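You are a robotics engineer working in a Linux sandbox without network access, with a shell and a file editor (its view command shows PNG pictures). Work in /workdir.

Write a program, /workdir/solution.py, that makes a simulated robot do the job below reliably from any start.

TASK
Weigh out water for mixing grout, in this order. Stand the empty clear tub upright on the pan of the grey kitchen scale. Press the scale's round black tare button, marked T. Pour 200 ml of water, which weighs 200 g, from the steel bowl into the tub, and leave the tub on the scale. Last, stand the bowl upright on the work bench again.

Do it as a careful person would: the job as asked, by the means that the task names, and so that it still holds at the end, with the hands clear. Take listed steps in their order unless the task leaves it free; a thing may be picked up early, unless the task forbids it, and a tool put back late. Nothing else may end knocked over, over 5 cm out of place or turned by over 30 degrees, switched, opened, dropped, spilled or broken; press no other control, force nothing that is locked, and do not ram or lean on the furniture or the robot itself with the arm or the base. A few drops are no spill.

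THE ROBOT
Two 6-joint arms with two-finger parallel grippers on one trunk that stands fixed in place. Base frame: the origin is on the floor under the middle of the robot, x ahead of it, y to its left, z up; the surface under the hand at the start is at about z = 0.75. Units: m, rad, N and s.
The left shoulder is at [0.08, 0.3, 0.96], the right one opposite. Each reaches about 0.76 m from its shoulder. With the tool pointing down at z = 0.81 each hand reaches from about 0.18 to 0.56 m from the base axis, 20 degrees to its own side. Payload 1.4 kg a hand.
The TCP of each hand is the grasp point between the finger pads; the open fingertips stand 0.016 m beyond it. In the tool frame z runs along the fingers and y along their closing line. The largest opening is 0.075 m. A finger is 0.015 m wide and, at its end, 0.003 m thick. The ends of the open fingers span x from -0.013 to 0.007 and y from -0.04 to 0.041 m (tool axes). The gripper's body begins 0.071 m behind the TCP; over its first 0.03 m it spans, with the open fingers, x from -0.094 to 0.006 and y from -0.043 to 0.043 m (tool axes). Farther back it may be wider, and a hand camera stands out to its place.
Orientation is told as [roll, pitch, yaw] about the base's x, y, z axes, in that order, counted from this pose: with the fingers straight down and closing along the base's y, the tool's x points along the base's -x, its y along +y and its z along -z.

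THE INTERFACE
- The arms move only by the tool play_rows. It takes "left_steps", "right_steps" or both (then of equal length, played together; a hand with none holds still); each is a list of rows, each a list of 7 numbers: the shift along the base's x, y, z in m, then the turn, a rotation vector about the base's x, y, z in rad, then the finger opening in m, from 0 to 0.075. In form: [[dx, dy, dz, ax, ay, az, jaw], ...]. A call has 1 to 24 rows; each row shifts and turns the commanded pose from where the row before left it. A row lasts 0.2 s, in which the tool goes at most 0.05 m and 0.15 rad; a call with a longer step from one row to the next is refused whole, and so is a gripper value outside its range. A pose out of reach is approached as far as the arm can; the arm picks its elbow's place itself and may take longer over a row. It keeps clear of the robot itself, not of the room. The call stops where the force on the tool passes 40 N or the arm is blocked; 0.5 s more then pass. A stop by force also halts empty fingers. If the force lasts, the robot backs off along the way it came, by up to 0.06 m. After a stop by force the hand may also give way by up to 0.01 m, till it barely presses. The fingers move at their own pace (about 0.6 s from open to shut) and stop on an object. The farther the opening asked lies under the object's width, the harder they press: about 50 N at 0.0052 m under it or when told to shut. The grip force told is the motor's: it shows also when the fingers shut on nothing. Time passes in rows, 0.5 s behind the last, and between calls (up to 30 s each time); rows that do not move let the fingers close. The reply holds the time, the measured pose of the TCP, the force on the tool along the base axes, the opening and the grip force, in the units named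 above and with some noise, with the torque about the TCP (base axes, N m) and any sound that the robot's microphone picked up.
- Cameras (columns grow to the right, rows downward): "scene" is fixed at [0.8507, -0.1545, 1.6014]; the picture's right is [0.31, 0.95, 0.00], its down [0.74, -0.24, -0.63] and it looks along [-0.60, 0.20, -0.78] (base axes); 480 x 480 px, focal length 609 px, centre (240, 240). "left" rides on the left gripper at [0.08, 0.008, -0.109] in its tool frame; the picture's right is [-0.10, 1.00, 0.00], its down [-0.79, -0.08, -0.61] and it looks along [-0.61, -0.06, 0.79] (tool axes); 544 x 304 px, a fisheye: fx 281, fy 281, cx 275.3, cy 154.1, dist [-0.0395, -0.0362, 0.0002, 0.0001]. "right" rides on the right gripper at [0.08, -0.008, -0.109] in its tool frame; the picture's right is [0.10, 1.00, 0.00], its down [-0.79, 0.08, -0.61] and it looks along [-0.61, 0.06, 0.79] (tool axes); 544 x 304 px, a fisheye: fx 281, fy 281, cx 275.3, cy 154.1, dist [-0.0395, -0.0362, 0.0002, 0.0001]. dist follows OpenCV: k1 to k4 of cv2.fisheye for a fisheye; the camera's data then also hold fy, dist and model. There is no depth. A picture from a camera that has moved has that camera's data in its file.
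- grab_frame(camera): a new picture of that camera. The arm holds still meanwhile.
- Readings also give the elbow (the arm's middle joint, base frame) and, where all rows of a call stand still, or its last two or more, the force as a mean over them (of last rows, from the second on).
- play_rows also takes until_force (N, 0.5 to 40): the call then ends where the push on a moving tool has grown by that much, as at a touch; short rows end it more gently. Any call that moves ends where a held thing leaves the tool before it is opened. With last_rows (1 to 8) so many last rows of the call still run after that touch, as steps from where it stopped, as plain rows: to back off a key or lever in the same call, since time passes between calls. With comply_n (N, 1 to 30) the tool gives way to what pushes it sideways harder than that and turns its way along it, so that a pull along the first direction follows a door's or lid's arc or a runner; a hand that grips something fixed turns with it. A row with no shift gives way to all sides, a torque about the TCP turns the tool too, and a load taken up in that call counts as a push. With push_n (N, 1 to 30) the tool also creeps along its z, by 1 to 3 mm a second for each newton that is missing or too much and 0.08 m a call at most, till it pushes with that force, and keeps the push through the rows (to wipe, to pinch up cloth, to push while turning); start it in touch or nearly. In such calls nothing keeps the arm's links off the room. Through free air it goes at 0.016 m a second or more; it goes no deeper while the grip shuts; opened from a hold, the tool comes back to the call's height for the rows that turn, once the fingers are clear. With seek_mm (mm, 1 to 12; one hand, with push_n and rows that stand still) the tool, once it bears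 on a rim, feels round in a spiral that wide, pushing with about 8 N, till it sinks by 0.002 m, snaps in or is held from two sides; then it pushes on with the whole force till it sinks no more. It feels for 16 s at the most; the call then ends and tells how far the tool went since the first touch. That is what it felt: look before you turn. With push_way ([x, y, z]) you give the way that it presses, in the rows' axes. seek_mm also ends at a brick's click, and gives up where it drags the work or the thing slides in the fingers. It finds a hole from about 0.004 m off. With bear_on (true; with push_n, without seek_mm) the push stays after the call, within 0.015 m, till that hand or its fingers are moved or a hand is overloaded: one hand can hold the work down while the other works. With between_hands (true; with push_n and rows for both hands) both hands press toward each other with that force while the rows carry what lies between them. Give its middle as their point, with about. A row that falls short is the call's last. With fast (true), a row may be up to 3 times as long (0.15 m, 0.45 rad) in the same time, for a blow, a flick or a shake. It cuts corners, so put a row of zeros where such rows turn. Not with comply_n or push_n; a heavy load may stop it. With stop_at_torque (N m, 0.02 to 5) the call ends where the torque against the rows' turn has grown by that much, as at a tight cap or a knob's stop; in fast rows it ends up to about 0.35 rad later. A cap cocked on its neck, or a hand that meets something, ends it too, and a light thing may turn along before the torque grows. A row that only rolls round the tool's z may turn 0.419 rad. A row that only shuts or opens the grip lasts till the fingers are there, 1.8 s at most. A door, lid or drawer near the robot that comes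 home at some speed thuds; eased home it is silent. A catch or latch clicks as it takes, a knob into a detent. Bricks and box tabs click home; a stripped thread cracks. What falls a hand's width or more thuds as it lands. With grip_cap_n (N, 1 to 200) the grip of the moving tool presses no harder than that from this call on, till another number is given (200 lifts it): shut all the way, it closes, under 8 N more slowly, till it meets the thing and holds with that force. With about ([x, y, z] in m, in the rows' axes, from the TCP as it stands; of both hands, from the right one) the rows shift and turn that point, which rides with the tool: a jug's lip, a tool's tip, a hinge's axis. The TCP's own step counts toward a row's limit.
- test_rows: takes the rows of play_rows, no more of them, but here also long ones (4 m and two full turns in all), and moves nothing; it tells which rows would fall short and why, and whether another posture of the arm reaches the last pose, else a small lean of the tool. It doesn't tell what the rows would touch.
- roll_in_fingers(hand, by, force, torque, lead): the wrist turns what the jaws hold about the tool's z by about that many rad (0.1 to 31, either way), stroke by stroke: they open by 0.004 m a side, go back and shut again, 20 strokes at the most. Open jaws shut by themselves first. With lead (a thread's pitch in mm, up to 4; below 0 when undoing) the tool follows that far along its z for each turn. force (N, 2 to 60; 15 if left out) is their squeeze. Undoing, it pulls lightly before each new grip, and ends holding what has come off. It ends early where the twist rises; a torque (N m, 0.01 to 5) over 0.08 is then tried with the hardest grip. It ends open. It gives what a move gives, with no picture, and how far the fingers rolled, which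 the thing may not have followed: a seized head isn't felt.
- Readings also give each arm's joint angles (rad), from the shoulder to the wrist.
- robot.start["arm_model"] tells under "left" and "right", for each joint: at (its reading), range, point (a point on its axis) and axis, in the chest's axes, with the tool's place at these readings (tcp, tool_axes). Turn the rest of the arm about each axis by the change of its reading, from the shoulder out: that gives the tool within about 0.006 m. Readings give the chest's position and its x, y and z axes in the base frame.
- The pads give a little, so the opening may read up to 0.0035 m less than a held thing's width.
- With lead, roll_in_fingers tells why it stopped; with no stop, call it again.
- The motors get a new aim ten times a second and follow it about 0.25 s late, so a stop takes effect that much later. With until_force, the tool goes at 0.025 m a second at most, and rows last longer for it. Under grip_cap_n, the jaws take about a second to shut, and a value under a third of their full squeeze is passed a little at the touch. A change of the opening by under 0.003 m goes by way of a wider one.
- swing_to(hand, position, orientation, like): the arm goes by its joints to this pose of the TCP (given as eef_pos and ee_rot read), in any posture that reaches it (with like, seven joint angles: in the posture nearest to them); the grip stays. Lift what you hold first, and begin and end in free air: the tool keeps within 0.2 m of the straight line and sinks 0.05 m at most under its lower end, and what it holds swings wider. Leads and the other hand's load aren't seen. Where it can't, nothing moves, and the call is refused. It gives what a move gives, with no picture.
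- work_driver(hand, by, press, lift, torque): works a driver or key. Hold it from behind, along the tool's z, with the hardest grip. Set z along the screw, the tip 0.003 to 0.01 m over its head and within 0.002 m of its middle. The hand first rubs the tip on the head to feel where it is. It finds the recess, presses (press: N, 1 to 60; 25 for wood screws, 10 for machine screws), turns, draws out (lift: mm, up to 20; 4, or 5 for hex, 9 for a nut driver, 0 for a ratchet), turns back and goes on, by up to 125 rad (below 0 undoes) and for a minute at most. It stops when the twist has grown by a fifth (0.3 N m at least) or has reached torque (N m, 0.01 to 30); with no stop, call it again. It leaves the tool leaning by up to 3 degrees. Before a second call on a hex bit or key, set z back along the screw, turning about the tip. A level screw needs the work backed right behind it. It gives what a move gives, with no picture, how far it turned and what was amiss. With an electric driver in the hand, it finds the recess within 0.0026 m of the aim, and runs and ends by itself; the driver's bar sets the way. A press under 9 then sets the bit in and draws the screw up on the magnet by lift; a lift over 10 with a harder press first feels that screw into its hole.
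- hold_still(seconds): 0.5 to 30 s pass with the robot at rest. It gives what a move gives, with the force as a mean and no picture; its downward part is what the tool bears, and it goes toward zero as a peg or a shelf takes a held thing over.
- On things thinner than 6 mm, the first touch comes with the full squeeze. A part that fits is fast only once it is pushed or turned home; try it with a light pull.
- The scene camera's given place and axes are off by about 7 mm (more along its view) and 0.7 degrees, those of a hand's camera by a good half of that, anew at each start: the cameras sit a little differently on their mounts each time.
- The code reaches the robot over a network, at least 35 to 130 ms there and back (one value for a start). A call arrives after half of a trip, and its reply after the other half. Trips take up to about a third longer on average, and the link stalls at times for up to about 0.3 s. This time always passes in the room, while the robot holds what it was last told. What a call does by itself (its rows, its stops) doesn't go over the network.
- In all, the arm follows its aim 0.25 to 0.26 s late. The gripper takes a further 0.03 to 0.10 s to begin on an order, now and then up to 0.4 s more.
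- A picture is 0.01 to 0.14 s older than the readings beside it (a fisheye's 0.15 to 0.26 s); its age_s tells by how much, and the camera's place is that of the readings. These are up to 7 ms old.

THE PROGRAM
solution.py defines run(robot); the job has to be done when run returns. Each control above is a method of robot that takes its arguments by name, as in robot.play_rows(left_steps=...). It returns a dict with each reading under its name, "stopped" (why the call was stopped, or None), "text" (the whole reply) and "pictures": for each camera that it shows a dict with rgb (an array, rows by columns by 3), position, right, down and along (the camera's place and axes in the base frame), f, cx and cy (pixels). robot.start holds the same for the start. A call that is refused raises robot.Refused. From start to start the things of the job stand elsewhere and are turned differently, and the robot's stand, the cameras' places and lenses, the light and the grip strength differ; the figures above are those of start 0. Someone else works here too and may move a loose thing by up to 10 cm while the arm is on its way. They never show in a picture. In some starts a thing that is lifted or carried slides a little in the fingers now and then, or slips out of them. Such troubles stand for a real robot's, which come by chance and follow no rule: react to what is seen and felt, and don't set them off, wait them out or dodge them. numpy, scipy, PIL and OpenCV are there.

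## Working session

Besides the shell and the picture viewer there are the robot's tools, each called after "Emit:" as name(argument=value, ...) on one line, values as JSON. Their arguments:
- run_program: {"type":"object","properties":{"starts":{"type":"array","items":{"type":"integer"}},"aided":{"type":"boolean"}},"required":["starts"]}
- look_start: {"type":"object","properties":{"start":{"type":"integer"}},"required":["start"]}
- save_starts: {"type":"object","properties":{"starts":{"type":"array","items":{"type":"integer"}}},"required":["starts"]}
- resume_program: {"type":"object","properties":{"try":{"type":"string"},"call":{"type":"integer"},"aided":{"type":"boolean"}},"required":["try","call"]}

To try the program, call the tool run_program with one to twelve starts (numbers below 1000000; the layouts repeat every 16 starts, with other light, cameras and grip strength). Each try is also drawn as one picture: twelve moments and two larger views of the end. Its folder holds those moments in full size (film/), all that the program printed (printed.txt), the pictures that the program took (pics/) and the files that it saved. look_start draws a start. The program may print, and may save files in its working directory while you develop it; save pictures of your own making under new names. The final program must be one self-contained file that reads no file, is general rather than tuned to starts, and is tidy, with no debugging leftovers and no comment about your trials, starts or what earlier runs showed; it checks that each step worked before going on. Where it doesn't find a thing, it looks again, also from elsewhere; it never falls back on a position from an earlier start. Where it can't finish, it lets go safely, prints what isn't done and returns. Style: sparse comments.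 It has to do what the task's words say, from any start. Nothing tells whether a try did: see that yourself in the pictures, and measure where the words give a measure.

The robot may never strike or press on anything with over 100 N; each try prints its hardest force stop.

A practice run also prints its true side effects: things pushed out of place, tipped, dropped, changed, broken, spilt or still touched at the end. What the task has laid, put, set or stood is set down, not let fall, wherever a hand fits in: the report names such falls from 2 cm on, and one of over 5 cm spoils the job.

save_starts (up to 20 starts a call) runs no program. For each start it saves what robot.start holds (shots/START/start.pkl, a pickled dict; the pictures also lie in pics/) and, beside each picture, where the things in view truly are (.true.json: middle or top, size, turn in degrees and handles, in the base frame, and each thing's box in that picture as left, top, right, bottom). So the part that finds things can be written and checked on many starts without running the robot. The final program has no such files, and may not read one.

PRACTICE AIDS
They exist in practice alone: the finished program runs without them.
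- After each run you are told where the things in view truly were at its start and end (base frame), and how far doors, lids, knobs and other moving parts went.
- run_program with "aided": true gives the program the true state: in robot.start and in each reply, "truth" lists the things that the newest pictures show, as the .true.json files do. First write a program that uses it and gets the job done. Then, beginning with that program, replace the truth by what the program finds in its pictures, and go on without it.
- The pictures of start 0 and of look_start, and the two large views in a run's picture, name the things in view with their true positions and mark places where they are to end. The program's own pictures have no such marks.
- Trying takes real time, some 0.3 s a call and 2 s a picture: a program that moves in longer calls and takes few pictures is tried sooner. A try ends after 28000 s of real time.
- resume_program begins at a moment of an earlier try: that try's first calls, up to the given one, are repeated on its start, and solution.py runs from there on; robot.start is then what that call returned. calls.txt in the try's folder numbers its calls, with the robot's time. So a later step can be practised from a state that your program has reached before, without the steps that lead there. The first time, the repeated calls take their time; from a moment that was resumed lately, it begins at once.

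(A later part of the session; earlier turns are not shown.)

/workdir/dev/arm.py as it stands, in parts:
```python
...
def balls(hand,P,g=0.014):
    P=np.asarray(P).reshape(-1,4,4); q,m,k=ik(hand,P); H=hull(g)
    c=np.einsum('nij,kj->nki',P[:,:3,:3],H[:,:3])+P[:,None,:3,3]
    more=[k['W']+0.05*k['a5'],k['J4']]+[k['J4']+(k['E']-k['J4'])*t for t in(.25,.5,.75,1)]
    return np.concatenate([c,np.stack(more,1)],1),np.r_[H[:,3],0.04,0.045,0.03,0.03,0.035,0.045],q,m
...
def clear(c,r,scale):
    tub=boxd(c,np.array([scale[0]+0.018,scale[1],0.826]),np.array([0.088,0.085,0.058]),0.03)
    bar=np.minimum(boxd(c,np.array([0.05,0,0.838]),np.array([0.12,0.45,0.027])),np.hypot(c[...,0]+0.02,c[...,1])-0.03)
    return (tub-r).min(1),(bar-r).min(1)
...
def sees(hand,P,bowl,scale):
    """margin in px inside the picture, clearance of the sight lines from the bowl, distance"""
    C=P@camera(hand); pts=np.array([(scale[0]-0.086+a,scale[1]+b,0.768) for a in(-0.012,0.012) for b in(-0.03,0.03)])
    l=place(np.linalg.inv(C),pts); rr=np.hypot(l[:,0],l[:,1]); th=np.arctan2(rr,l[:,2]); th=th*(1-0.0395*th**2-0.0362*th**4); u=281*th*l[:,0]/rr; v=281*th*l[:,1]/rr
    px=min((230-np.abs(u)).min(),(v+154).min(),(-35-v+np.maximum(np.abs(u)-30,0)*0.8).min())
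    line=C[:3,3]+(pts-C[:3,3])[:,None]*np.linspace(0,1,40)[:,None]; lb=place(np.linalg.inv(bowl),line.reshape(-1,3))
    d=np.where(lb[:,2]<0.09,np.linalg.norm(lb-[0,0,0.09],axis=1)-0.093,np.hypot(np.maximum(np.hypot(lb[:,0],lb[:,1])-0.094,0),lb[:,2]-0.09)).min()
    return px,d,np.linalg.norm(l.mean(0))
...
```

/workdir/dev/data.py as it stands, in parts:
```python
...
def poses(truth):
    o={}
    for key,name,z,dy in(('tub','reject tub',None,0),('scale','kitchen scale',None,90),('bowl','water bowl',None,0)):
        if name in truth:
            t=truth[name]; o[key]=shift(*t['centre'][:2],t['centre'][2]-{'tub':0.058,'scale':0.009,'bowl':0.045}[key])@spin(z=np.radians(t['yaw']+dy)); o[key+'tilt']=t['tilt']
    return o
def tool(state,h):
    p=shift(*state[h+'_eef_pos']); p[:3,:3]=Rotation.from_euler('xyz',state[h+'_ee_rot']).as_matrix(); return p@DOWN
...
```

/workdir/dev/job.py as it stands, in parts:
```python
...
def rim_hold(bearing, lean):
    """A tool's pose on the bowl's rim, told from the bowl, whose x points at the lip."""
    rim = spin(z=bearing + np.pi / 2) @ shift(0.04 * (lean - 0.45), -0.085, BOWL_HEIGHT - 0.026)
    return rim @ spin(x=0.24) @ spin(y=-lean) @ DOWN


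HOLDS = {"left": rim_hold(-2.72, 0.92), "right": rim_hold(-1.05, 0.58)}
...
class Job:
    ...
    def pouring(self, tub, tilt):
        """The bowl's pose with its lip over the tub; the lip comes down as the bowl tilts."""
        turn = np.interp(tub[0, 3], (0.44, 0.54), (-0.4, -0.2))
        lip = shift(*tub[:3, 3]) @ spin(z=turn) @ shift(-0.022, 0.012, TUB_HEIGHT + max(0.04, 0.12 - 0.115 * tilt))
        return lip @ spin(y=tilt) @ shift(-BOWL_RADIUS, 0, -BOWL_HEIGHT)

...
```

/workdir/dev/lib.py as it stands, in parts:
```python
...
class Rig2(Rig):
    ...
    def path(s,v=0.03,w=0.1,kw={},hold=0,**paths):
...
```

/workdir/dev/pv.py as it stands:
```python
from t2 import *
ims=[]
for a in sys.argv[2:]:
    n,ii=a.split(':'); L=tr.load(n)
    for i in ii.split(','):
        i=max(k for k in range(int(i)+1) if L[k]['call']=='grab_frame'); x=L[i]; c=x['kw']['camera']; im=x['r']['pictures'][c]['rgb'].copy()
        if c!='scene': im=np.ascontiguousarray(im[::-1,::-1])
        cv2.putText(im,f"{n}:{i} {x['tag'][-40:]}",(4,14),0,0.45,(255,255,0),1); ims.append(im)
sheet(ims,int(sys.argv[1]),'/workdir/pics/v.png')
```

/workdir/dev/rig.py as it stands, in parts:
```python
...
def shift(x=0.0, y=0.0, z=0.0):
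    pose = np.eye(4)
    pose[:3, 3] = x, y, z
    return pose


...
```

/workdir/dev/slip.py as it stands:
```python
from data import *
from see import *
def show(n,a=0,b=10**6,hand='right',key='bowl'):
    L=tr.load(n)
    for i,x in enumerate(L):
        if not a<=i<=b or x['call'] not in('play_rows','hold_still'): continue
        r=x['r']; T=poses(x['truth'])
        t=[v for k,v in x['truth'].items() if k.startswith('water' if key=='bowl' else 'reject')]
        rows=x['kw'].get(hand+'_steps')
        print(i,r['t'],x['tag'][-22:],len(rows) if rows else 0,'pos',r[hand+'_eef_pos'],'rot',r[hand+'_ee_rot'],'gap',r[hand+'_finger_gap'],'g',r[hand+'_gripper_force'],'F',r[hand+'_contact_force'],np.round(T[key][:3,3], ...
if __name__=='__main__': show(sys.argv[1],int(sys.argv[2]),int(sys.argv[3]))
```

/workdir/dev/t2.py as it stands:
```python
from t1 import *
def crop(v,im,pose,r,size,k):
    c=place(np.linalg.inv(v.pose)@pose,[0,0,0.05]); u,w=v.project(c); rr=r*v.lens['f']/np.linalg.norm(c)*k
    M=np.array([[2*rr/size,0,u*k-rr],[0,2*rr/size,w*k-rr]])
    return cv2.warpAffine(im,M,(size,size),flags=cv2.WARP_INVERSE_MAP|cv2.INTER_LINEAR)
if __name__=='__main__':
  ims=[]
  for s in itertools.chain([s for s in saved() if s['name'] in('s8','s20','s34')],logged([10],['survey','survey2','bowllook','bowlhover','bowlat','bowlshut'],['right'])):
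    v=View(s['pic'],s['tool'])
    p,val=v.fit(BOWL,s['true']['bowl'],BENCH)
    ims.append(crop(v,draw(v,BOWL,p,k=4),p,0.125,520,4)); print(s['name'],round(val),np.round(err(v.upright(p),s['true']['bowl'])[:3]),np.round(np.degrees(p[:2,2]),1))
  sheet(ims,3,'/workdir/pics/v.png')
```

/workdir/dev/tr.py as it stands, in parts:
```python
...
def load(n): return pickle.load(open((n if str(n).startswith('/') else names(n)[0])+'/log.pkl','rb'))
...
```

```bash
cd /workdir/dev; python3 slip.py 16 0 999 | cut -c1-230; python3 - <<'E'
import tr
L=tr.load('16')
for i,x in enumerate(L):
    if x['call']=='grab_frame': print(i,x['kw'],x['tag'])
    if x['call']=='note' and x['tag']=='weigh': print(i,x['what'][:5])
E
```

```text
10 114.1 aw_bowl_near.take_bowl 10 pos [0.3612, -0.3224, 0.8858] rot [0.286, -0.577, -0.195] gap 0.0551 g 0.1 F [0.1, 1.1, 1.9] [ 0.357 -0.229  0.75 ] 0
13 115.8 aw_bowl_near.take_bowl 4 pos [0.361, -0.3109, 0.8692] rot [0.297, -0.578, -0.199] gap 0.0551 g 0.0 F [-0.1, -2.0, 2.7] [ 0.357 -0.229  0.75 ] 0
14 117.7 aw_bowl_near.take_bowl 7 pos [0.361, -0.3099, 0.8202] rot [0.295, -0.573, -0.196] gap 0.0551 g 0.0 F [0.3, -1.1, 1.3] [ 0.357 -0.229  0.75 ] 0
15 118.9 aw_bowl_near.take_bowl 1 pos [0.351, -0.3143, 0.8108] rot [0.251, -0.538, -0.178] gap 0.0144 g 56.7 F [1.3, -1.2, -0.2] [ 0.363 -0.225  0.754] 8
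16 120.7 r.draw_bowl_near.bring 6 pos [0.3343, -0.3163, 0.8188] rot [0.218, -0.473, -0.169] gap 0.0144 g 57.0 F [-0.4, 0.4, -8.5] [ 0.346 -0.227  0.759] 9
17 122.5 r.draw_bowl_near.bring 6 pos [0.3488, -0.3189, 0.8324] rot [0.22, -0.529, -0.168] gap 0.0144 g 56.9 F [0.1, -0.4, -7.9] [ 0.361 -0.23   0.772] 7
18 123.9 d_water.draw_bowl_near 4 pos [0.3715, -0.3356, 0.8362] rot [0.225, -0.55, -0.171] gap 0.0144 g 57.3 F [-3.9, 2.3, -6.5] [ 0.384 -0.245  0.777] 7
19 124.6 raw_bowl_near.set_down 1 pos [0.3716, -0.3356, 0.8326] rot [0.225, -0.545, -0.171] gap 0.0144 g 57.4 F [-2.8, 1.9, -5.4] [ 0.384 -0.245  0.773] 7
20 127.8 raw_bowl_near.set_down 13 pos [0.371, -0.3328, 0.8102] rot [0.253, -0.543, -0.176] gap 0.0144 g 57.0 F [-1.0, -0.2, 4.4] [ 0.383 -0.243  0.754] 8
21 128.8 raw_bowl_near.set_down 1 pos [0.3746, -0.3302, 0.8107] rot [0.276, -0.553, -0.19] gap 0.0501 g 0.0 F [-2.6, -0.3, 1.1] [ 0.38  -0.236  0.75 ] 0
22 131.0 w_bowl_near.watch.rise 8 pos [0.3776, -0.3291, 0.948] rot [0.29, -0.557, -0.199] gap 0.0501 g 0.1 F [-0.4, 0.8, -3.9] [ 0.38  -0.236  0.75 ] 0
23 133.0 r.draw_bowl_near.watch 7 pos [0.2936, -0.2311, 1.0309] rot [0.013, -0.356, 0.302] gap 0.0 g 42.0 F [-1.3, -1.2, -2.3] [ 0.38  -0.236  0.75 ] 0
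32 138.2 add_water.take_bowl 9 pos [0.3881, -0.3274, 0.8861] rot [0.283, -0.578, -0.187] gap 0.0548 g 0.0 F [0.0, -0.3, 1.8] [ 0.38  -0.236  0.75 ] 0
33 143.6 add_water.take_bowl 0 pos [0.3879, -0.3275, 0.8858] rot [0.285, -0.576, -0.187] gap 0.0548 g 0.1 F [0.2, -0.3, 1.8] [ 0.38  -0.236  0.75 ] 0
38 145.5 add_water.take_bowl 4 pos [0.382, -0.3183, 0.8708] rot [0.295, -0.576, -0.19] gap 0.0548 g 0.1 F [0.6, -0.8, 1.5] [ 0.38  -0.236  0.75 ] 0
39 147.5 add_water.take_bowl 7 pos [0.3825, -0.3183, 0.821] rot [0.295, -0.576, -0.192] gap 0.0548 g 0.0 F [0.2, -1.3, 2.7] [ 0.38  -0.236  0.75 ] 0
40 148.7 add_water.take_bowl 1 pos [0.3803, -0.3285, 0.8171] rot [0.238, -0.572, -0.169] gap 0.0125 g 56.4 F [-2.9, -2.2, 1.8] [ 0.387 -0.241  0.752] 3
41 150.8 add_water.bring 8 pos [0.3659, -0.3301, 0.8372] rot [0.211, -0.511, -0.18] gap 0.0128 g 57.3 F [-1.0, -1.2, -10.5] [ 0.374 -0.243  0.768] 2
42 152.6 add_water.bring 6 pos [0.3761, -0.3314, 0.8556] rot [0.211, -0.543, -0.166] gap 0.0128 g 57.5 F [2.3, -2.3, -8.2] [ 0.385 -0.244  0.786] 1
43 155.6 add_water.bring 12 pos [0.381, -0.3317, 0.9825] rot [0.211, -0.54, -0.159] gap 0.0128 g 56.7 F [-2.7, 0.8, -11.5] [ 0.389 -0.245  0.912] 1
44 156.8 add_water.bring 3 pos [0.3806, -0.331, 0.9922] rot [0.213, -0.567, -0.164] gap 0.0128 g 57.1 F [1.5, -2.4, -5.4] [ 0.39  -0.244  0.922] 2
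45 162.2 add_water.bring 24 pos [0.3541, -0.0647, 0.9945] rot [0.216, -0.567, 0.012] gap 0.0128 g 56.8 F [-3.3, -3.7, -5.8] [0.347 0.023 0.924] 3
46 163.2 add_water.bring 2 pos [0.3543, -0.0648, 0.9923] rot [0.208, -0.565, 0.011] gap 0.0128 g 57.4 F [-2.9, -3.3, -6.0] [0.348 0.023 0.921] 2
47 166.9 add_water.pour.tip 15 pos [0.3483, -0.0614, 0.9701] rot [0.361, -0.175, -0.056] gap 0.0128 g 56.7 F [-10.0, -3.9, -6.8] [0.336 0.03  0.916] 22
48 168.2 add_water.pour 3 pos [0.3529, -0.0656, 0.9621] rot [0.361, -0.15, -0.056] gap 0.0128 g 56.8 F [-9.3, -5.4, -6.7] [0.34  0.025 0.909] 23
57 173.1 add_water.pour.tip 15 pos [0.3594, -0.0668, 0.9765] rot [0.203, -0.525, 0.012] gap 0.0128 g 56.2 F [2.2, 0.9, -2.2] [0.352 0.02  0.904] 1
58 174.1 add_water 2 pos [0.3595, -0.0667, 0.9774] rot [0.203, -0.527, 0.01] gap 0.0128 g 57.1 F [-0.6, -1.4, -6.9] [0.352 0.02  0.905] 1
59 175.5 add_water 4 pos [0.3564, -0.0658, 0.9925] rot [0.199, -0.568, 0.009] gap 0.0128 g 56.7 F [3.3, 3.3, -1.3] [0.35  0.022 0.92 ] 2
60 180.9 add_water 24 pos [0.3773, -0.331, 0.9971] rot [0.213, -0.578, -0.192] gap 0.0125 g 57.2 F [-5.8, 4.4, -8.7] [ 0.39  -0.242  0.925] 5
61 182.0 add_water 3 pos [0.3783, -0.3318, 0.9938] rot [0.206, -0.567, -0.171] gap 0.0125 g 56.7 F [-4.3, 2.9, -8.3] [ 0.389 -0.243  0.921] 4
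62 185.0 add_water 12 pos [0.3768, -0.3312, 0.8706] rot [0.214, -0.572, -0.183] gap 0.0126 g 56.7 F [0.0, 1.0, -3.2] [ 0.39  -0.243  0.799] 5
63 186.2 add_water 3 pos [0.376, -0.3314, 0.8604] rot [0.213, -0.56, -0.179] gap 0.0126 g 57.4 F [-1.8, 1.3, -2.8] [ 0.388 -0.243  0.789] 4
64 187.4 add_water.set_down 3 pos [0.3761, -0.3314, 0.8418] rot [0.213, -0.562, -0.178] gap 0.0126 g 56.4 F [-0.6, 0.5, -2.7] [ 0.389 -0.243  0.77 ] 4
65 190.4 add_water.set_down 12 pos [0.3725, -0.3287, 0.8205] rot [0.234, -0.545, -0.187] gap 0.0125 g 57.5 F [-9.9, -1.7, 15.1] [ 0.384 -0.24   0.752] 4
66 191.4 add_water.set_down 1 pos [0.3789, -0.3214, 0.8134] rot [0.283, -0.562, -0.199] gap 0.0504 g 0.1 F [-1.2, -0.8, 2.0] [ 0.386 -0.236  0.75 ] 0
67 193.5 watch.rise 8 pos [0.3797, -0.3194, 0.9482] rot [0.291, -0.557, -0.201] gap 0.0504 g 0.1 F [-1.8, 0.1, -4.3] [ 0.386 -0.236  0.75 ] 0
68 196.3 watch.rise 0 pos [0.3798, -0.3197, 0.9488] rot [0.291, -0.558, -0.201] gap 0.0504 g 0.0 F [0.0, -0.2, -2.5] [ 0.386 -0.236  0.75 ] 0
69 199.1 watch 11 pos [0.2941, -0.2324, 1.032] rot [0.016, -0.354, 0.305] gap 0.0003 g 44.2 F [0.2, -0.6, -1.8] [ 0.386 -0.236  0.75 ] 0
1 {'camera': 'scene'} look.view
2 {'camera': 'left'} look.view
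3 {'camera': 'right'} look.view
11 {'camera': 'right'} add_water.draw_bowl_near.take_bowl.sight_bowl.view
24 {'camera': 'scene'} add_water.draw_bowl_near.watch.look.view
25 {'camera': 'left'} add_water.draw_bowl_near.watch.look.view
26 {'camera': 'right'} add_water.draw_bowl_near.watch.look.view
34 {'camera': 'right'} add_water.take_bowl.sight_bowl.view
36 {'camera': 'left'} add_water.take_bowl.sight_bowl.view
49 {'camera': 'right'} add_water.pour.view
51 {'camera': 'right'} add_water.pour.weigh.view
52 ['view:right51', 0.34467411518096924, 2, 0.44, 73.27658817302904]
53 {'camera': 'right'} add_water.pour.weigh.view
54 ['view:right53', 0.3482879149913788, 2, 0.44, 72.63407971573503]
55 {'camera': 'right'} add_water.pour.weigh.view
56 ['view:right55', 0.3295715945959091, 2, 0.44, 73.21935565188076]
70 {'camera': 'scene'} watch.look.view
71 {'camera': 'left'} watch.look.view
72 {'camera': 'right'} watch.look.view
```

```bash
cd /workdir/dev; python3 pv.py 2 16.3:34,36,49,55; ls ../runs/016_start3 ../runs/016_start3/film
```

```text
../runs/016_start3:
calls.txt
film
film.png
log.pkl
pics
printed.txt
solution.py

../runs/016_start3/film:
00_0s.png
01_42s.png
02_57s.png
03_69s.png
04_95s.png
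05_103s.png
06_125s.png
07_133s.png
08_153s.png
09_173s.png
10_196s.png
11_199s.png
```

View /workdir/pics/v.png

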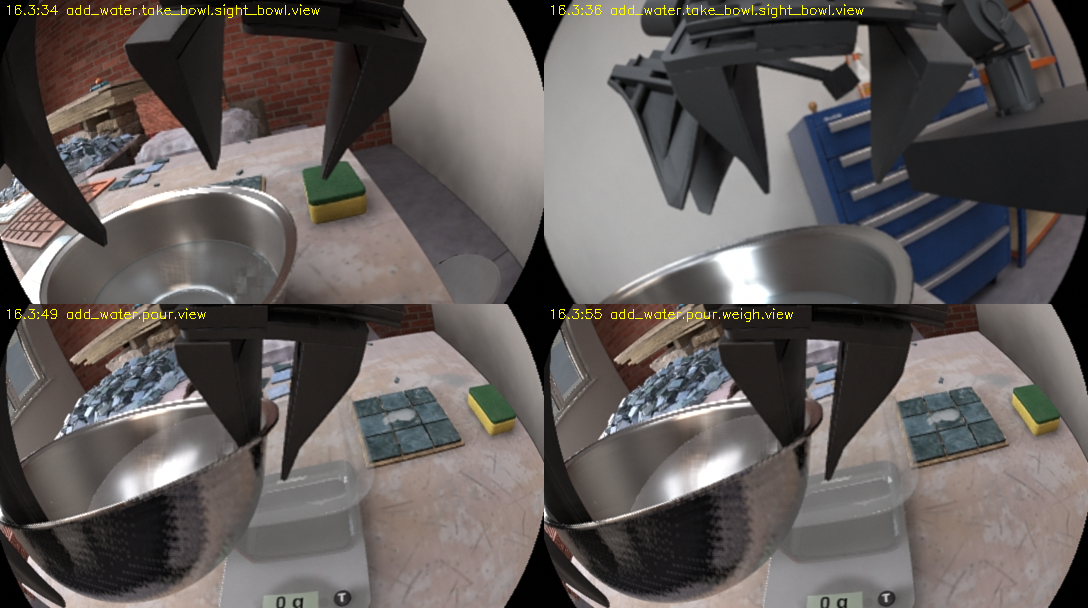

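View /workdir/runs/016_start3/film.png

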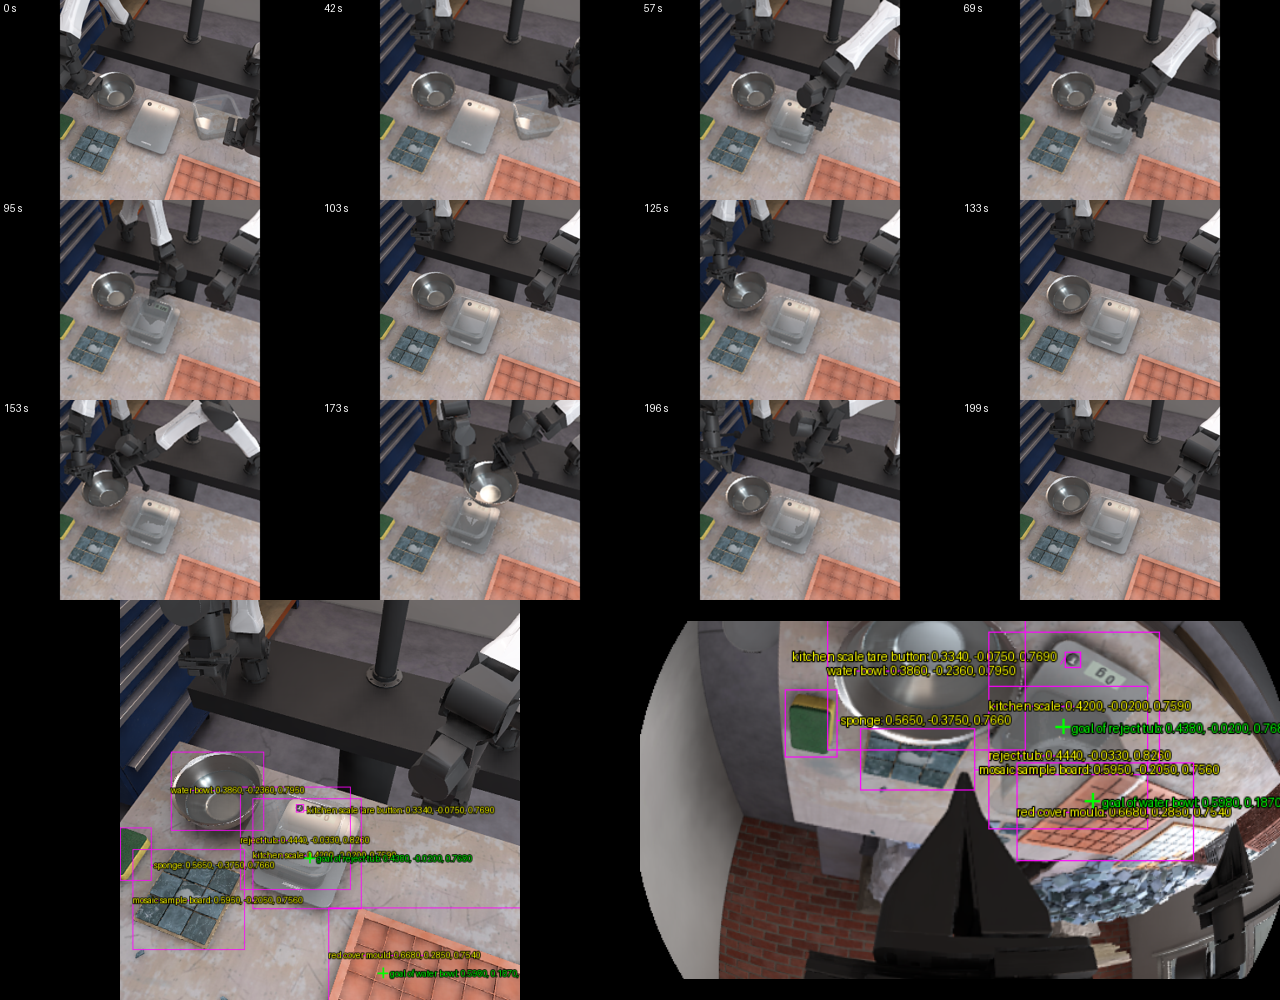

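```bash
cd /workdir/dev; cat arm.py; cat t30.py; cat t23.py | head -40
```

```text
"""closed-form IK and rough clearances (development only)"""
import sys; sys.path.insert(0,'/workdir/dev')
import numpy as np, itertools
from rig import *
L1,L2,L3=np.hypot(0.1189,0.2357),np.hypot(0.2422,0.0704),0.0738
A1=np.arctan2(0.2357,0.1189)+0.467; A2=np.arctan2(-0.0704,0.2422)+0.467+1.627
RG=np.array([[-2.58,3.02],[-1.536,2.059],[0.035+0.2,3.054],[-1.536,1.536],[0.035,3.107],[-2.059,2.059]])
def ik(hand,P):
    P=np.asarray(P).reshape(-1,4,4); X,Y,Z,T=P[:,:3,0],P[:,:3,1],P[:,:3,2],P[:,:3,3]
    W=T-0.1668*Z-0.043*X; B=np.array([0.06,0.3 if hand=='left' else -0.3,0.96]); d=W-B
    yaw=np.arctan2(d[:,1],d[:,0]); e=np.c_[np.cos(yaw),np.sin(yaw),0*yaw]; n=np.c_[-e[:,1],e[:,0],0*yaw]
    zn=(Z*n).sum(1); u=Z-zn[:,None]*n; u/=np.linalg.norm(u,axis=1)[:,None]
    J4=W-L3*u; S=B+0.02*e; r=((J4-S)*e).sum(1); h=J4[:,2]-0.96; D=np.hypot(r,h)
    c=(D*D-L1*L1-L2*L2)/(2*L1*L2); bend=np.where(c<1,np.arccos(np.clip(c,-1,1)),-(D-L1-L2)*10)
    b=np.maximum(bend,0); a1=np.arctan2(h,r)+np.arctan2(L2*np.sin(b),L1+L2*np.cos(b)); a2=a1-bend
    q2=A1-a1; q3=A2-a2-q2; au=np.arctan2(u[:,2],(u*e).sum(1)); au=np.where(au>np.pi/2,au-2*np.pi,au); q4=(0.467+1.627+1.0418)-(au+np.pi/2)-q2-q3
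    q5=np.pi/2+np.arcsin(zn); a5=np.cross(u,n); q6=np.arctan2((np.cross(a5,-X)*-Z).sum(1),(a5*-X).sum(1))
    q=np.c_[-yaw,q2,q3,q4,q5,q6]; E=S+L1*(np.cos(a1)[:,None]*e+np.sin(a1)[:,None]*[0,0,1])
    return q,np.minimum(q-RG[:,0],RG[:,1]-q).min(1),dict(W=W,J4=J4,E=E,a5=a5)
def hull(g):
    pts=[]
    for s in(1,-1):
        for t in(0,.25,.5,.75,1):
            for x in np.linspace(-0.013-0.081*t,0.007,2+int(t*3)): pts.append((x,s*(g/2+0.003+0.028*t),0.016-0.064*t,0.0))
        for x in(-0.094,-0.044,0.006): pts+=[(x,s*max(0.043,g/2+0.031),-0.07,0.0),(x,s*0.043,-0.1,0.0)]
    pts+=[(-0.094,0,-0.085,0),(-0.043,0,-0.115,0.032),(-0.043,0,-0.167,0.04),(0.08,0,-0.109,0.02),(0.045,0,-0.118,0.01),(0.01,0,-0.125,0.012)]
    return np.array(pts)
def balls(hand,P,g=0.014):
    P=np.asarray(P).reshape(-1,4,4); q,m,k=ik(hand,P); H=hull(g)
    c=np.einsum('nij,kj->nki',P[:,:3,:3],H[:,:3])+P[:,None,:3,3]
    more=[k['W']+0.05*k['a5'],k['J4']]+[k['J4']+(k['E']-k['J4'])*t for t in(.25,.5,.75,1)]
    return np.concatenate([c,np.stack(more,1)],1),np.r_[H[:,3],0.04,0.045,0.03,0.03,0.035,0.045],q,m
def boxd(c,mid,half,rad=0.0):
    d=np.abs(c-mid)-half; xy=np.linalg.norm(np.maximum(d[...,:2]+rad,0),axis=-1)-rad+np.minimum((d[...,:2]+rad).max(-1),0)
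    return np.hypot(np.maximum(xy,0),np.maximum(d[...,2],0))+np.minimum(np.maximum(xy,d[...,2]),0)
def clear(c,r,scale):
    tub=boxd(c,np.array([scale[0]+0.018,scale[1],0.826]),np.array([0.088,0.085,0.058]),0.03)
    bar=np.minimum(boxd(c,np.array([0.05,0,0.838]),np.array([0.12,0.45,0.027])),np.hypot(c[...,0]+0.02,c[...,1])-0.03)
    return (tub-r).min(1),(bar-r).min(1)
def hold(az,chi,lean,roll=0.3,depth=0.025):
    """chi +1: bowl on the hand's left; -1: on its right. Pose told from the bowl's base."""
    return spin(z=az+chi*np.pi/2)@shift(0,-chi*0.087,0.09-depth)@spin(x=chi*roll)@spin(y=-lean)@DOWN
def pouring(scale,psi,tilt,off=(-0.015,0),low=0.05):
    return shift(scale[0]+0.018,scale[1],0.884)@spin(z=psi)@shift(*off,max(low,0.12-0.1*tilt))@spin(y=tilt)@shift(-0.094,0,-0.09)
def camera(hand):
    s=1 if hand=='left' else -1; C=np.eye(4); C[:3]=np.column_stack([(-0.1*s,1,0),(-0.79,-0.08*s,-0.61),(-0.61,-0.06*s,0.79),(0.08,0.008*s,-0.109)]); return C
def sees(hand,P,bowl,scale):
    """margin in px inside the picture, clearance of the sight lines from the bowl, distance"""
    C=P@camera(hand); pts=np.array([(scale[0]-0.086+a,scale[1]+b,0.768) for a in(-0.012,0.012) for b in(-0.03,0.03)])
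    l=place(np.linalg.inv(C),pts); rr=np.hypot(l[:,0],l[:,1]); th=np.arctan2(rr,l[:,2]); th=th*(1-0.0395*th**2-0.0362*th**4); u=281*th*l[:,0]/rr; v=281*th*l[:,1]/rr
    px=min((230-np.abs(u)).min(),(v+154).min(),(-35-v+np.maximum(np.abs(u)-30,0)*0.8).min())
    line=C[:3,3]+(pts-C[:3,3])[:,None]*np.linspace(0,1,40)[:,None]; lb=place(np.linalg.inv(bowl),line.reshape(-1,3))
    d=np.where(lb[:,2]<0.09,np.linalg.norm(lb-[0,0,0.09],axis=1)-0.093,np.hypot(np.maximum(np.hypot(lb[:,0],lb[:,1])-0.094,0),lb[:,2]-0.09)).min()
    return px,d,np.linalg.norm(l.mean(0))
if __name__=='__main__':
    import tr,data
    for x in tr.load('13.24')[::40]:
        if 'right_eef_pos' in x['r']:
            for h in HANDS: print(np.round(ik(h,data.tool(x['r'],h))[0][0],2),np.delete(x['r'][h+'_joint angles'],2))
from t23 import *
from scipy.optimize import differential_evolution
TILT=(0,0.3,0.52,0.65,0.78)
def pour2(s,psi,t,off,low): return shift(s[0]+0.018,s[1],0.884)@spin(z=psi)@shift(*off,max(low,0.115-0.11*t))@spin(y=t)@shift(-0.094,0,-0.09)
def evalu(v,s,lL,D,full=False):
    psi,aR,lR,along,side=v
    B=np.array([pour2(s,psi,t,(along,side),0.04) for t in TILT]); HL=hold2(-aR-R(D),1,lL); HR=hold2(-aR,1,lR)
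    cl,r,ql,ml=balls('left',B@HL); cr,r,qr,mr=balls('right',B@HR)
    tub=min(clear(cl,r,s)[0].min(),clear(cr,r,s)[0].min()); bar=min(clear(cl,r,s)[1].min(),clear(cr,r,s)[1].min())
    vis=np.array([sees('right',b@HR,b,s) for b in B[2:]])
    m=dict(jl=ml.min()/8,jr=mr.min()/8,tub=tub-0.005,bar=bar,px=vis[:,0].min()/1000+0.005,los=vis[:,1].min()+0.005)
    if full: return m,np.round(ql[ml.argmin()],2),ml.argmin(),np.round(qr[mr.argmin()],2),mr.argmin()
    return -min(m.values())-0.05*np.mean(np.minimum(list(m.values()),0.04))
if __name__=='__main__':
  for lL,D in((0.9,95),(0.8,95),(1.0,95)):
    for s in (SC[0],SC[3],SC[4]):
        o=differential_evolution(evalu,[(-0.8,0.3),(0.9,1.6),(0.3,0.8),(-0.03,0.0),(-0.02,0.02)],args=(s,lL,D),maxiter=40,popsize=8,seed=1,polish=False,tol=0)
        v=o.x; m,*rest=evalu(v,s,lL,D,True); print(lL,s,'psi,aR',np.round(np.degrees(v[:2])),np.round(v[2:],3),{k:round(x*1000) for k,x in m.items()},*rest,flush=True)
from arm import *
R=np.radians
SC=[(0.42,-0.02),(0.42,-0.07),(0.47,-0.02),(0.47,-0.07),(0.52,-0.02),(0.52,-0.07)]
TILT=(0,0.3,0.55,0.65,0.75,0.82)
def hold2(az,chi,lean,roll=0.3,depth=0.025):
    return spin(z=az+chi*np.pi/2)@shift(0.04*max(lean-0.45,0),-chi*0.085,0.09-depth)@spin(x=chi*roll)@spin(y=-lean)@DOWN
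if __name__=='__main__':
  print('pour: joint margin per scale place')
  for psi in (-45,-30,-15):
    for hand,chi,rels,leans in(('left',-1,(75,90,105),(0.75,0.9)),('right',1,(-60,-75,-90),(0.5,0.65))):
        for rel in rels:
            for lean in leans:
                o=[]
                for s in SC:
                    B=[pouring(s,R(psi),t,(-0.02,0.0),0.04) for t in TILT]; P=np.array([b@hold2(R(rel),chi,lean) for b in B]); c,r,q,m=balls(hand,P); tub,bar=clear(c,r,s); o.append('%5.2f'%m.min())
                v=np.array([sees(hand,p,b,s) for p,b in zip(P,B)])[2:]
                print(psi,hand[0],rel,lean,*o,'tub %.3f'%tub.min(),*(['px',np.round(v[:,0]),'clr',np.round(v[:,1]*1000),'d %.2f'%v[:,2].max()] if hand=='right' else []))
  for lean in (0.75,0.9):
    print('pick-up, lean',lean,'best min(margin/10,tub-0.01,bar) mm and azimuth; columns rel x -0.13..-0.03')
    for s in SC:
        print(s)
        for ry in (-0.21,-0.23,-0.25,-0.27,-0.29,-0.31,-0.33):
            o=[]
            for rx in (-0.13,-0.11,-0.09,-0.07,-0.05,-0.03):
                best=(-1,0)
                for az in range(40,125,10):
                    G=shift(s[0]+rx,s[1]+ry,0.75)@hold2(R(az),-1,lean); P=np.array([shift(z=z)@G for z in(0,0.03,0.06,0.1,0.165)]); c,r,q,m=balls('left',P,0.04); tub,bar=clear(c,r,s)
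                    best=max(best,(min(m.min()/10,tub.min()-0.01,bar.min()),az))
                o.append('%3d@%-3d'%(best[0]*1000,best[1]) if best[0]>0 else '   -   ')
            print('  ',ry,*o)
```

```bash
cd /workdir/dev; cat > t31.py <<'E'
from arm import *
import job, see
SC=[(0.42,-0.02),(0.42,-0.07),(0.47,-0.02),(0.47,-0.07),(0.52,-0.02),(0.52,-0.07)]
J=job.Job.__new__(job.Job)
T=(0,0.3,0.44,0.5,0.6,0.7,0.8)
for lean in (0.58,0.52,0.46,0.40):
  HR=job.rim_hold(-1.05,lean); HL=job.HOLDS['left']
  for s in SC:
    tub=shift(s[0]+0.018,s[1],0.768)
    B=np.array([J.pouring(tub,t) for t in T])
    cl,r,ql,ml=balls('left',B@HL); cr,r,qr,mr=balls('right',B@HR)
    vis=np.array([sees('right',b@HR,b,s) for b in B[2:]])
    print(lean,s,'jl %.2f jr'%ml.min(),np.round(mr,2),'px',np.round(vis[:,0]),'los',np.round(vis[:,1]*1000),'tub %.3f'%min(clear(cl,r,s)[0].min(),clear(cr,r,s)[0].min()))
E
python3 t31.py; python3 - <<'E'
import sys; sys.path.insert(0,'/workdir/dev')
import tr,data,numpy as np,job
from arm import *
L=tr.load('16'); x=L[48]; P=data.tool(x['r'],'right'); T=data.poses(x['truth'])
print(x['truth']['water bowl'])
print(sees('right',P,shift(z=5),(0.42,-0.02)))
J=job.Job.__new__(job.Job); b=J.pouring(shift(0.45,-0.031,0.768),0.44); print(np.round(b@job.HOLDS['right'],3)); print(np.round(P,3))
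E
```

```text
0.58 (0.42, -0.02) jl 0.18 jr [0.93 0.82 0.77 0.75 0.71 0.66 0.57] px [-5.  5. 20. 34. 48.] los [27. 26. 24. 22. 23.] tub 0.030
0.58 (0.42, -0.07) jl 0.22 jr [0.93 0.8  0.74 0.71 0.66 0.61 0.51] px [-5.  5. 20. 34. 48.] los [27. 26. 24. 22. 23.] tub 0.030
0.58 (0.47, -0.02) jl 0.15 jr [0.93 0.74 0.64 0.6  0.53 0.45 0.32] px [-2.  7. 22. 36. 49.] los [24. 23. 21. 19. 20.] tub 0.030
0.58 (0.47, -0.07) jl 0.14 jr [0.94 0.72 0.62 0.58 0.5  0.41 0.28] px [-2.  7. 22. 36. 49.] los [24. 23. 21. 19. 20.] tub 0.030
0.58 (0.52, -0.02) jl 0.05 jr [ 0.87  0.59  0.44  0.38  0.26  0.11 -0.23] px [-5.  5. 22. 37. 47.] los [21. 20. 18. 16. 17.] tub 0.030
0.58 (0.52, -0.07) jl -0.15 jr [ 0.88  0.58  0.44  0.37  0.25  0.11 -0.12] px [-5.  5. 22. 37. 47.] los [21. 20. 18. 16. 17.] tub 0.030
0.52 (0.42, -0.02) jl 0.18 jr [0.86 0.75 0.7  0.68 0.64 0.59 0.5 ] px [ 7. 16. 31. 45. 48.] los [25. 24. 23. 21. 22.] tub 0.031
0.52 (0.42, -0.07) jl 0.22 jr [0.87 0.73 0.67 0.64 0.59 0.53 0.43] px [ 7. 16. 31. 45. 48.] los [25. 24. 23. 21. 22.] tub 0.031
0.52 (0.47, -0.02) jl 0.15 jr [0.85 0.65 0.56 0.52 0.44 0.36 0.22] px [ 9. 18. 33. 47. 41.] los [23. 21. 20. 18. 19.] tub 0.031
0.52 (0.47, -0.07) jl 0.14 jr [0.86 0.64 0.54 0.49 0.41 0.32 0.18] px [ 9. 18. 33. 47. 41.] los [23. 21. 20. 18. 19.] tub 0.031
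0.52 (0.52, -0.02) jl 0.05 jr [ 0.78  0.49  0.33  0.26  0.13 -0.06 -0.39] px [ 6. 16. 32. 48. 36.] los [19. 18. 16. 15. 15.] tub 0.031
0.52 (0.52, -0.07) jl -0.15 jr [ 0.79  0.48  0.33  0.26  0.13 -0.02 -0.38] px [ 6. 16. 32. 48. 36.] los [19. 18. 16. 15. 15.] tub 0.031
0.46 (0.42, -0.02) jl 0.18 jr [0.79 0.68 0.63 0.61 0.56 0.51 0.42] px [18. 27. 42. 45. 38.] los [24. 23. 21. 20. 21.] tub 0.032
0.46 (0.42, -0.07) jl 0.22 jr [0.8  0.67 0.6  0.57 0.52 0.46 0.35] px [18. 27. 42. 45. 38.] los [24. 23. 21. 20. 21.] tub 0.032
0.46 (0.47, -0.02) jl 0.15 jr [0.77 0.57 0.47 0.43 0.35 0.26 0.12] px [19. 29. 44. 40. 31.] los [21. 20. 18. 17. 18.] tub 0.032
0.46 (0.47, -0.07) jl 0.14 jr [0.77 0.56 0.45 0.4  0.32 0.23 0.09] px [19. 29. 44. 40. 31.] los [21. 20. 18. 17. 18.] tub 0.032
0.46 (0.52, -0.02) jl 0.05 jr [ 0.68  0.38  0.22  0.14 -0.03 -0.31 -0.56] px [17. 27. 43. 37. 25.] los [18. 17. 15. 14. 14.] tub 0.032
0.46 (0.52, -0.07) jl -0.15 jr [ 0.69  0.38  0.22  0.15  0.   -0.2  -0.53] px [17. 27. 43. 37. 25.] los [18. 17. 15. 14. 14.] tub 0.032
0.4 (0.42, -0.02) jl 0.18 jr [0.72 0.62 0.56 0.54 0.49 0.44 0.33] px [29. 38. 46. 35. 27.] los [22. 22. 20. 19. 20.] tub 0.033
0.4 (0.42, -0.07) jl 0.22 jr [0.73 0.6  0.53 0.5  0.44 0.38 0.27] px [29. 38. 46. 35. 27.] los [22. 22. 20. 19. 20.] tub 0.033
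0.4 (0.47, -0.02) jl 0.15 jr [0.68 0.49 0.38 0.34 0.25 0.16 0.01] px [30. 40. 43. 29. 20.] los [19. 18. 17. 16. 17.] tub 0.033
0.4 (0.47, -0.07) jl 0.14 jr [ 0.69  0.48  0.37  0.32  0.23  0.13 -0.02] px [30. 40. 43. 29. 20.] los [19. 18. 17. 16. 17.] tub 0.033
0.4 (0.52, -0.02) jl 0.05 jr [ 0.58  0.27  0.09 -0.01 -0.29 -0.47 -0.71] px [28. 38. 40. 26. 14.] los [16. 15. 14. 13. 14.] tub 0.033
0.4 (0.52, -0.07) jl -0.15 jr [ 0.6   0.28  0.11  0.02 -0.15 -0.44 -0.68] px [28. 38. 40. 26. 14.] los [16. 15. 14. 13. 14.] tub 0.033
{'name': 'water bowl', 'centre': [0.34, 0.025, 0.954], 'size': [0.19, 0.187, 0.09], 'yaw': 164.0, 'tilt': 23, 'foot_top_z': [0.869, 1.038]}
(np.float64(-11.812584820905585), np.float64(3.958347644982549), np.float64(0.3037469444060884))
[[-0.987  0.     0.16   0.358]
 [ 0.068  0.907  0.415 -0.058]
 [-0.145  0.421 -0.895  0.95 ]
 [ 0.     0.     0.     1.   ]]
[[-0.987 -0.     0.159  0.353]
 [ 0.055  0.937  0.345 -0.066]
 [-0.149  0.349 -0.925  0.962]
 [ 0.     0.     0.     1.   ]]
```

```bash
cd /workdir/dev; cat data.py | head -60; python3 - <<'E'
import json,glob
for s in range(36):
    f=glob.glob(f'/workdir/shots/{s}/**/*scene*.true.json',recursive=True)
    if not f: print(s,'none'); continue
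    d=json.load(open(f[0]))
    d=d if isinstance(d,list) else d.get('things',d)
    o={t['name']:t for t in d}
    print(s,*[(k,o[k].get('centre'),o[k].get('yaw')) for k in ('kitchen scale','water bowl','reject tub') if k in o])
E
```

```text
import sys,json,glob,os,pickle; sys.path.insert(0,'/workdir/dev')
import numpy as np
from rig import *
import tr
def poses(truth):
    o={}
    for key,name,z,dy in(('tub','reject tub',None,0),('scale','kitchen scale',None,90),('bowl','water bowl',None,0)):
        if name in truth:
            t=truth[name]; o[key]=shift(*t['centre'][:2],t['centre'][2]-{'tub':0.058,'scale':0.009,'bowl':0.045}[key])@spin(z=np.radians(t['yaw']+dy)); o[key+'tilt']=t['tilt']
    return o
def tool(state,h):
    p=shift(*state[h+'_eef_pos']); p[:3,:3]=Rotation.from_euler('xyz',state[h+'_ee_rot']).as_matrix(); return p@DOWN
def saved(cams=('scene',)):
    for d in sorted(glob.glob('/workdir/shots/*'),key=lambda s:int(s.split('/')[-1])):
        s=pickle.load(open(d+'/start.pkl','rb')); truth={}
        for f in glob.glob(d+'/pics/*.true.json'):
            truth.update({t['name']:t for t in json.load(open(f))['things']})
        for c in cams:
            yield dict(name='s'+d.split('/')[-1],cam=c,tag='start',pic=s['pictures'][c],truth=truth,true=poses(truth),state=s,tool=None if c=='scene' else tool(s,c))
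def logged(runs,tags=None,cams=None):
    for d in [d for n in runs for d in tr.names(n)]:
        n=d[14:].lstrip('0').replace('_start','.')
        for s in tr.shots(tr.load(d)):
            if (tags is None or any(t==s['tag'] or t in s['tag'].split('.') for t in tags)) and (cams is None or s['cam'] in cams):
                s.update(name=f"{n}:{s['i']}",true=poses(s['truth']),tool=None if s['cam']=='scene' else tool(s['state'],s['cam'])); yield s
if __name__=='__main__':
    for s in saved():
        t=s['truth']; print(s['name'],*[(t[n]['centre'],t[n]['yaw']) for n in('reject tub','water bowl','kitchen scale')],t['work bench']['top'][2],np.round(s['pic']['position'],2))
    print({(n,tuple(s['truth'][n]['size'])) for s in saved() for n in('reject tub','water bowl','kitchen scale')})
0 ('kitchen scale', [0.42, -0.07, 0.759], -90.0) ('water bowl', [0.333, -0.281, 0.795], 82.0) ('reject tub', [0.352, 0.26, 0.808], 41.0)
1 ('kitchen scale', [0.42, -0.02, 0.759], -90.0) ('water bowl', [0.354, -0.302, 0.795], -131.0) ('reject tub', [0.35, 0.229, 0.808], -119.0)
2 ('kitchen scale', [0.42, -0.02, 0.759], -90.0) ('water bowl', [0.385, -0.295, 0.795], 9.0) ('reject tub', [0.357, 0.291, 0.808], -129.0)
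3 ('kitchen scale', [0.42, -0.02, 0.759], -90.0) ('water bowl', [0.357, -0.229, 0.795], 171.0) ('reject tub', [0.337, 0.205, 0.808], 121.0)
4 ('kitchen scale', [0.52, -0.02, 0.759], -90.0) ('water bowl', [0.423, -0.332, 0.795], 175.0) ('reject tub', [0.455, 0.301, 0.808], 71.0)
5 ('kitchen scale', [0.47, -0.07, 0.759], -90.0) ('water bowl', [0.441, -0.415, 0.795], -93.0) ('reject tub', [0.388, 0.177, 0.808], 55.0)
6 ('kitchen scale', [0.47, -0.07, 0.759], -90.0) ('water bowl', [0.369, -0.323, 0.795], -88.0) ('reject tub', [0.399, 0.267, 0.808], -134.0)
7 ('kitchen scale', [0.47, -0.07, 0.759], -90.0) ('water bowl', [0.391, -0.335, 0.795], 73.0) ('reject tub', [0.396, 0.247, 0.808], 101.0)
8 ('kitchen scale', [0.42, -0.02, 0.759], -90.0) ('water bowl', [0.367, -0.269, 0.795], -28.0) ('reject tub', [0.309, 0.18, 0.808], 90.0)
9 ('kitchen scale', [0.42, -0.07, 0.759], -90.0) ('water bowl', [0.364, -0.355, 0.795], -26.0) ('reject tub', [0.332, 0.146, 0.808], 161.0)
10 ('kitchen scale', [0.47, -0.02, 0.759], -90.0) ('water bowl', [0.405, -0.262, 0.795], -106.0) ('reject tub', [0.407, 0.198, 0.808], -170.0)
11 ('kitchen scale', [0.42, -0.02, 0.759], -90.0) ('water bowl', [0.379, -0.296, 0.795], 173.0) ('reject tub', [0.363, 0.233, 0.808], 49.0)
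12 ('kitchen scale', [0.42, -0.07, 0.759], -90.0) ('water bowl', [0.317, -0.377, 0.795], -91.0) ('reject tub', [0.338, 0.21, 0.808], -86.0)
13 ('kitchen scale', [0.42, -0.07, 0.759], -90.0) ('water bowl', [0.336, -0.299, 0.795], -6.0) ('reject tub', [0.353, 0.166, 0.808], 106.0)
14 ('kitchen scale', [0.47, -0.07, 0.759], -90.0) ('water bowl', [0.388, -0.332, 0.795], 81.0) ('reject tub', [0.414, 0.15, 0.808], -125.0)
15 ('kitchen scale', [0.42, -0.02, 0.759], -90.0) ('water bowl', [0.338, -0.282, 0.795], -106.0) ('reject tub', [0.352, 0.193, 0.808], -86.0)
16 ('kitchen scale', [0.42, -0.07, 0.759], -90.0) ('water bowl', [0.333, -0.281, 0.795], 82.0) ('reject tub', [0.356, 0.261, 0.808], 40.0)
17 ('kitchen scale', [0.42, -0.02, 0.759], -90.0) ('water bowl', [0.354, -0.302, 0.795], -131.0) ('reject tub', [0.35, 0.229, 0.808], -119.0)
18 ('kitchen scale', [0.42, -0.02, 0.759], -90.0) ('water bowl', [0.385, -0.295, 0.795], 9.0) ('reject tub', [0.357, 0.291, 0.808], -129.0)
19 ('kitchen scale', [0.42, -0.02, 0.759], -90.0) ('water bowl', [0.357, -0.229, 0.795], 171.0) ('reject tub', [0.337, 0.205, 0.808], 121.0)
20 ('kitchen scale', [0.52, -0.02, 0.759], -90.0) ('water bowl', [0.423, -0.332, 0.795], 175.0) ('reject tub', [0.454, 0.301, 0.808], 71.0)
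21 ('kitchen scale', [0.47, -0.07, 0.759], -90.0) ('water bowl', [0.441, -0.415, 0.795], -93.0) ('reject tub', [0.388, 0.177, 0.808], 55.0)
22 ('kitchen scale', [0.47, -0.07, 0.759], -90.0) ('water bowl', [0.369, -0.323, 0.795], -88.0) ('reject tub', [0.399, 0.267, 0.808], -134.0)
23 ('kitchen scale', [0.47, -0.07, 0.759], -90.0) ('water bowl', [0.391, -0.335, 0.795], 73.0) ('reject tub', [0.396, 0.247, 0.808], 101.0)
24 ('kitchen scale', [0.42, -0.02, 0.759], -90.0) ('water bowl', [0.367, -0.269, 0.795], -28.0) ('reject tub', [0.309, 0.18, 0.808], 90.0)
25 ('kitchen scale', [0.42, -0.07, 0.759], -90.0) ('water bowl', [0.364, -0.355, 0.795], -26.0) ('reject tub', [0.332, 0.146, 0.808], 161.0)
26 ('kitchen scale', [0.47, -0.02, 0.759], -90.0) ('water bowl', [0.405, -0.262, 0.795], -106.0) ('reject tub', [0.407, 0.198, 0.808], -170.0)
27 ('kitchen scale', [0.42, -0.02, 0.759], -90.0) ('water bowl', [0.379, -0.296, 0.795], 173.0) ('reject tub', [0.363, 0.233, 0.808], 49.0)
28 ('kitchen scale', [0.42, -0.07, 0.759], -90.0) ('water bowl', [0.317, -0.377, 0.795], -91.0) ('reject tub', [0.338, 0.21, 0.808], -86.0)
29 ('kitchen scale', [0.42, -0.07, 0.759], -90.0) ('water bowl', [0.336, -0.299, 0.795], -6.0) ('reject tub', [0.353, 0.166, 0.808], 106.0)
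30 ('kitchen scale', [0.47, -0.07, 0.759], -90.0) ('water bowl', [0.388, -0.332, 0.795], 81.0) ('reject tub', [0.414, 0.15, 0.808], -125.0)
31 ('kitchen scale', [0.42, -0.02, 0.759], -90.0) ('water bowl', [0.338, -0.282, 0.795], -106.0) ('reject tub', [0.352, 0.193, 0.808], -86.0)
32 ('kitchen scale', [0.42, -0.07, 0.759], -90.0) ('water bowl', [0.333, -0.281, 0.795], 82.0) ('reject tub', [0.351, 0.26, 0.808], 41.0)
33 ('kitchen scale', [0.42, -0.02, 0.759], -90.0) ('water bowl', [0.354, -0.302, 0.795], -131.0) ('reject tub', [0.35, 0.229, 0.808], -119.0)
34 ('kitchen scale', [0.42, -0.02, 0.759], -90.0) ('water bowl', [0.385, -0.295, 0.795], 9.0) ('reject tub', [0.357, 0.291, 0.808], -129.0)
35 ('kitchen scale', [0.42, -0.02, 0.759], -90.0) ('water bowl', [0.357, -0.229, 0.795], 171.0) ('reject tub', [0.337, 0.205, 0.808], 121.0)
```

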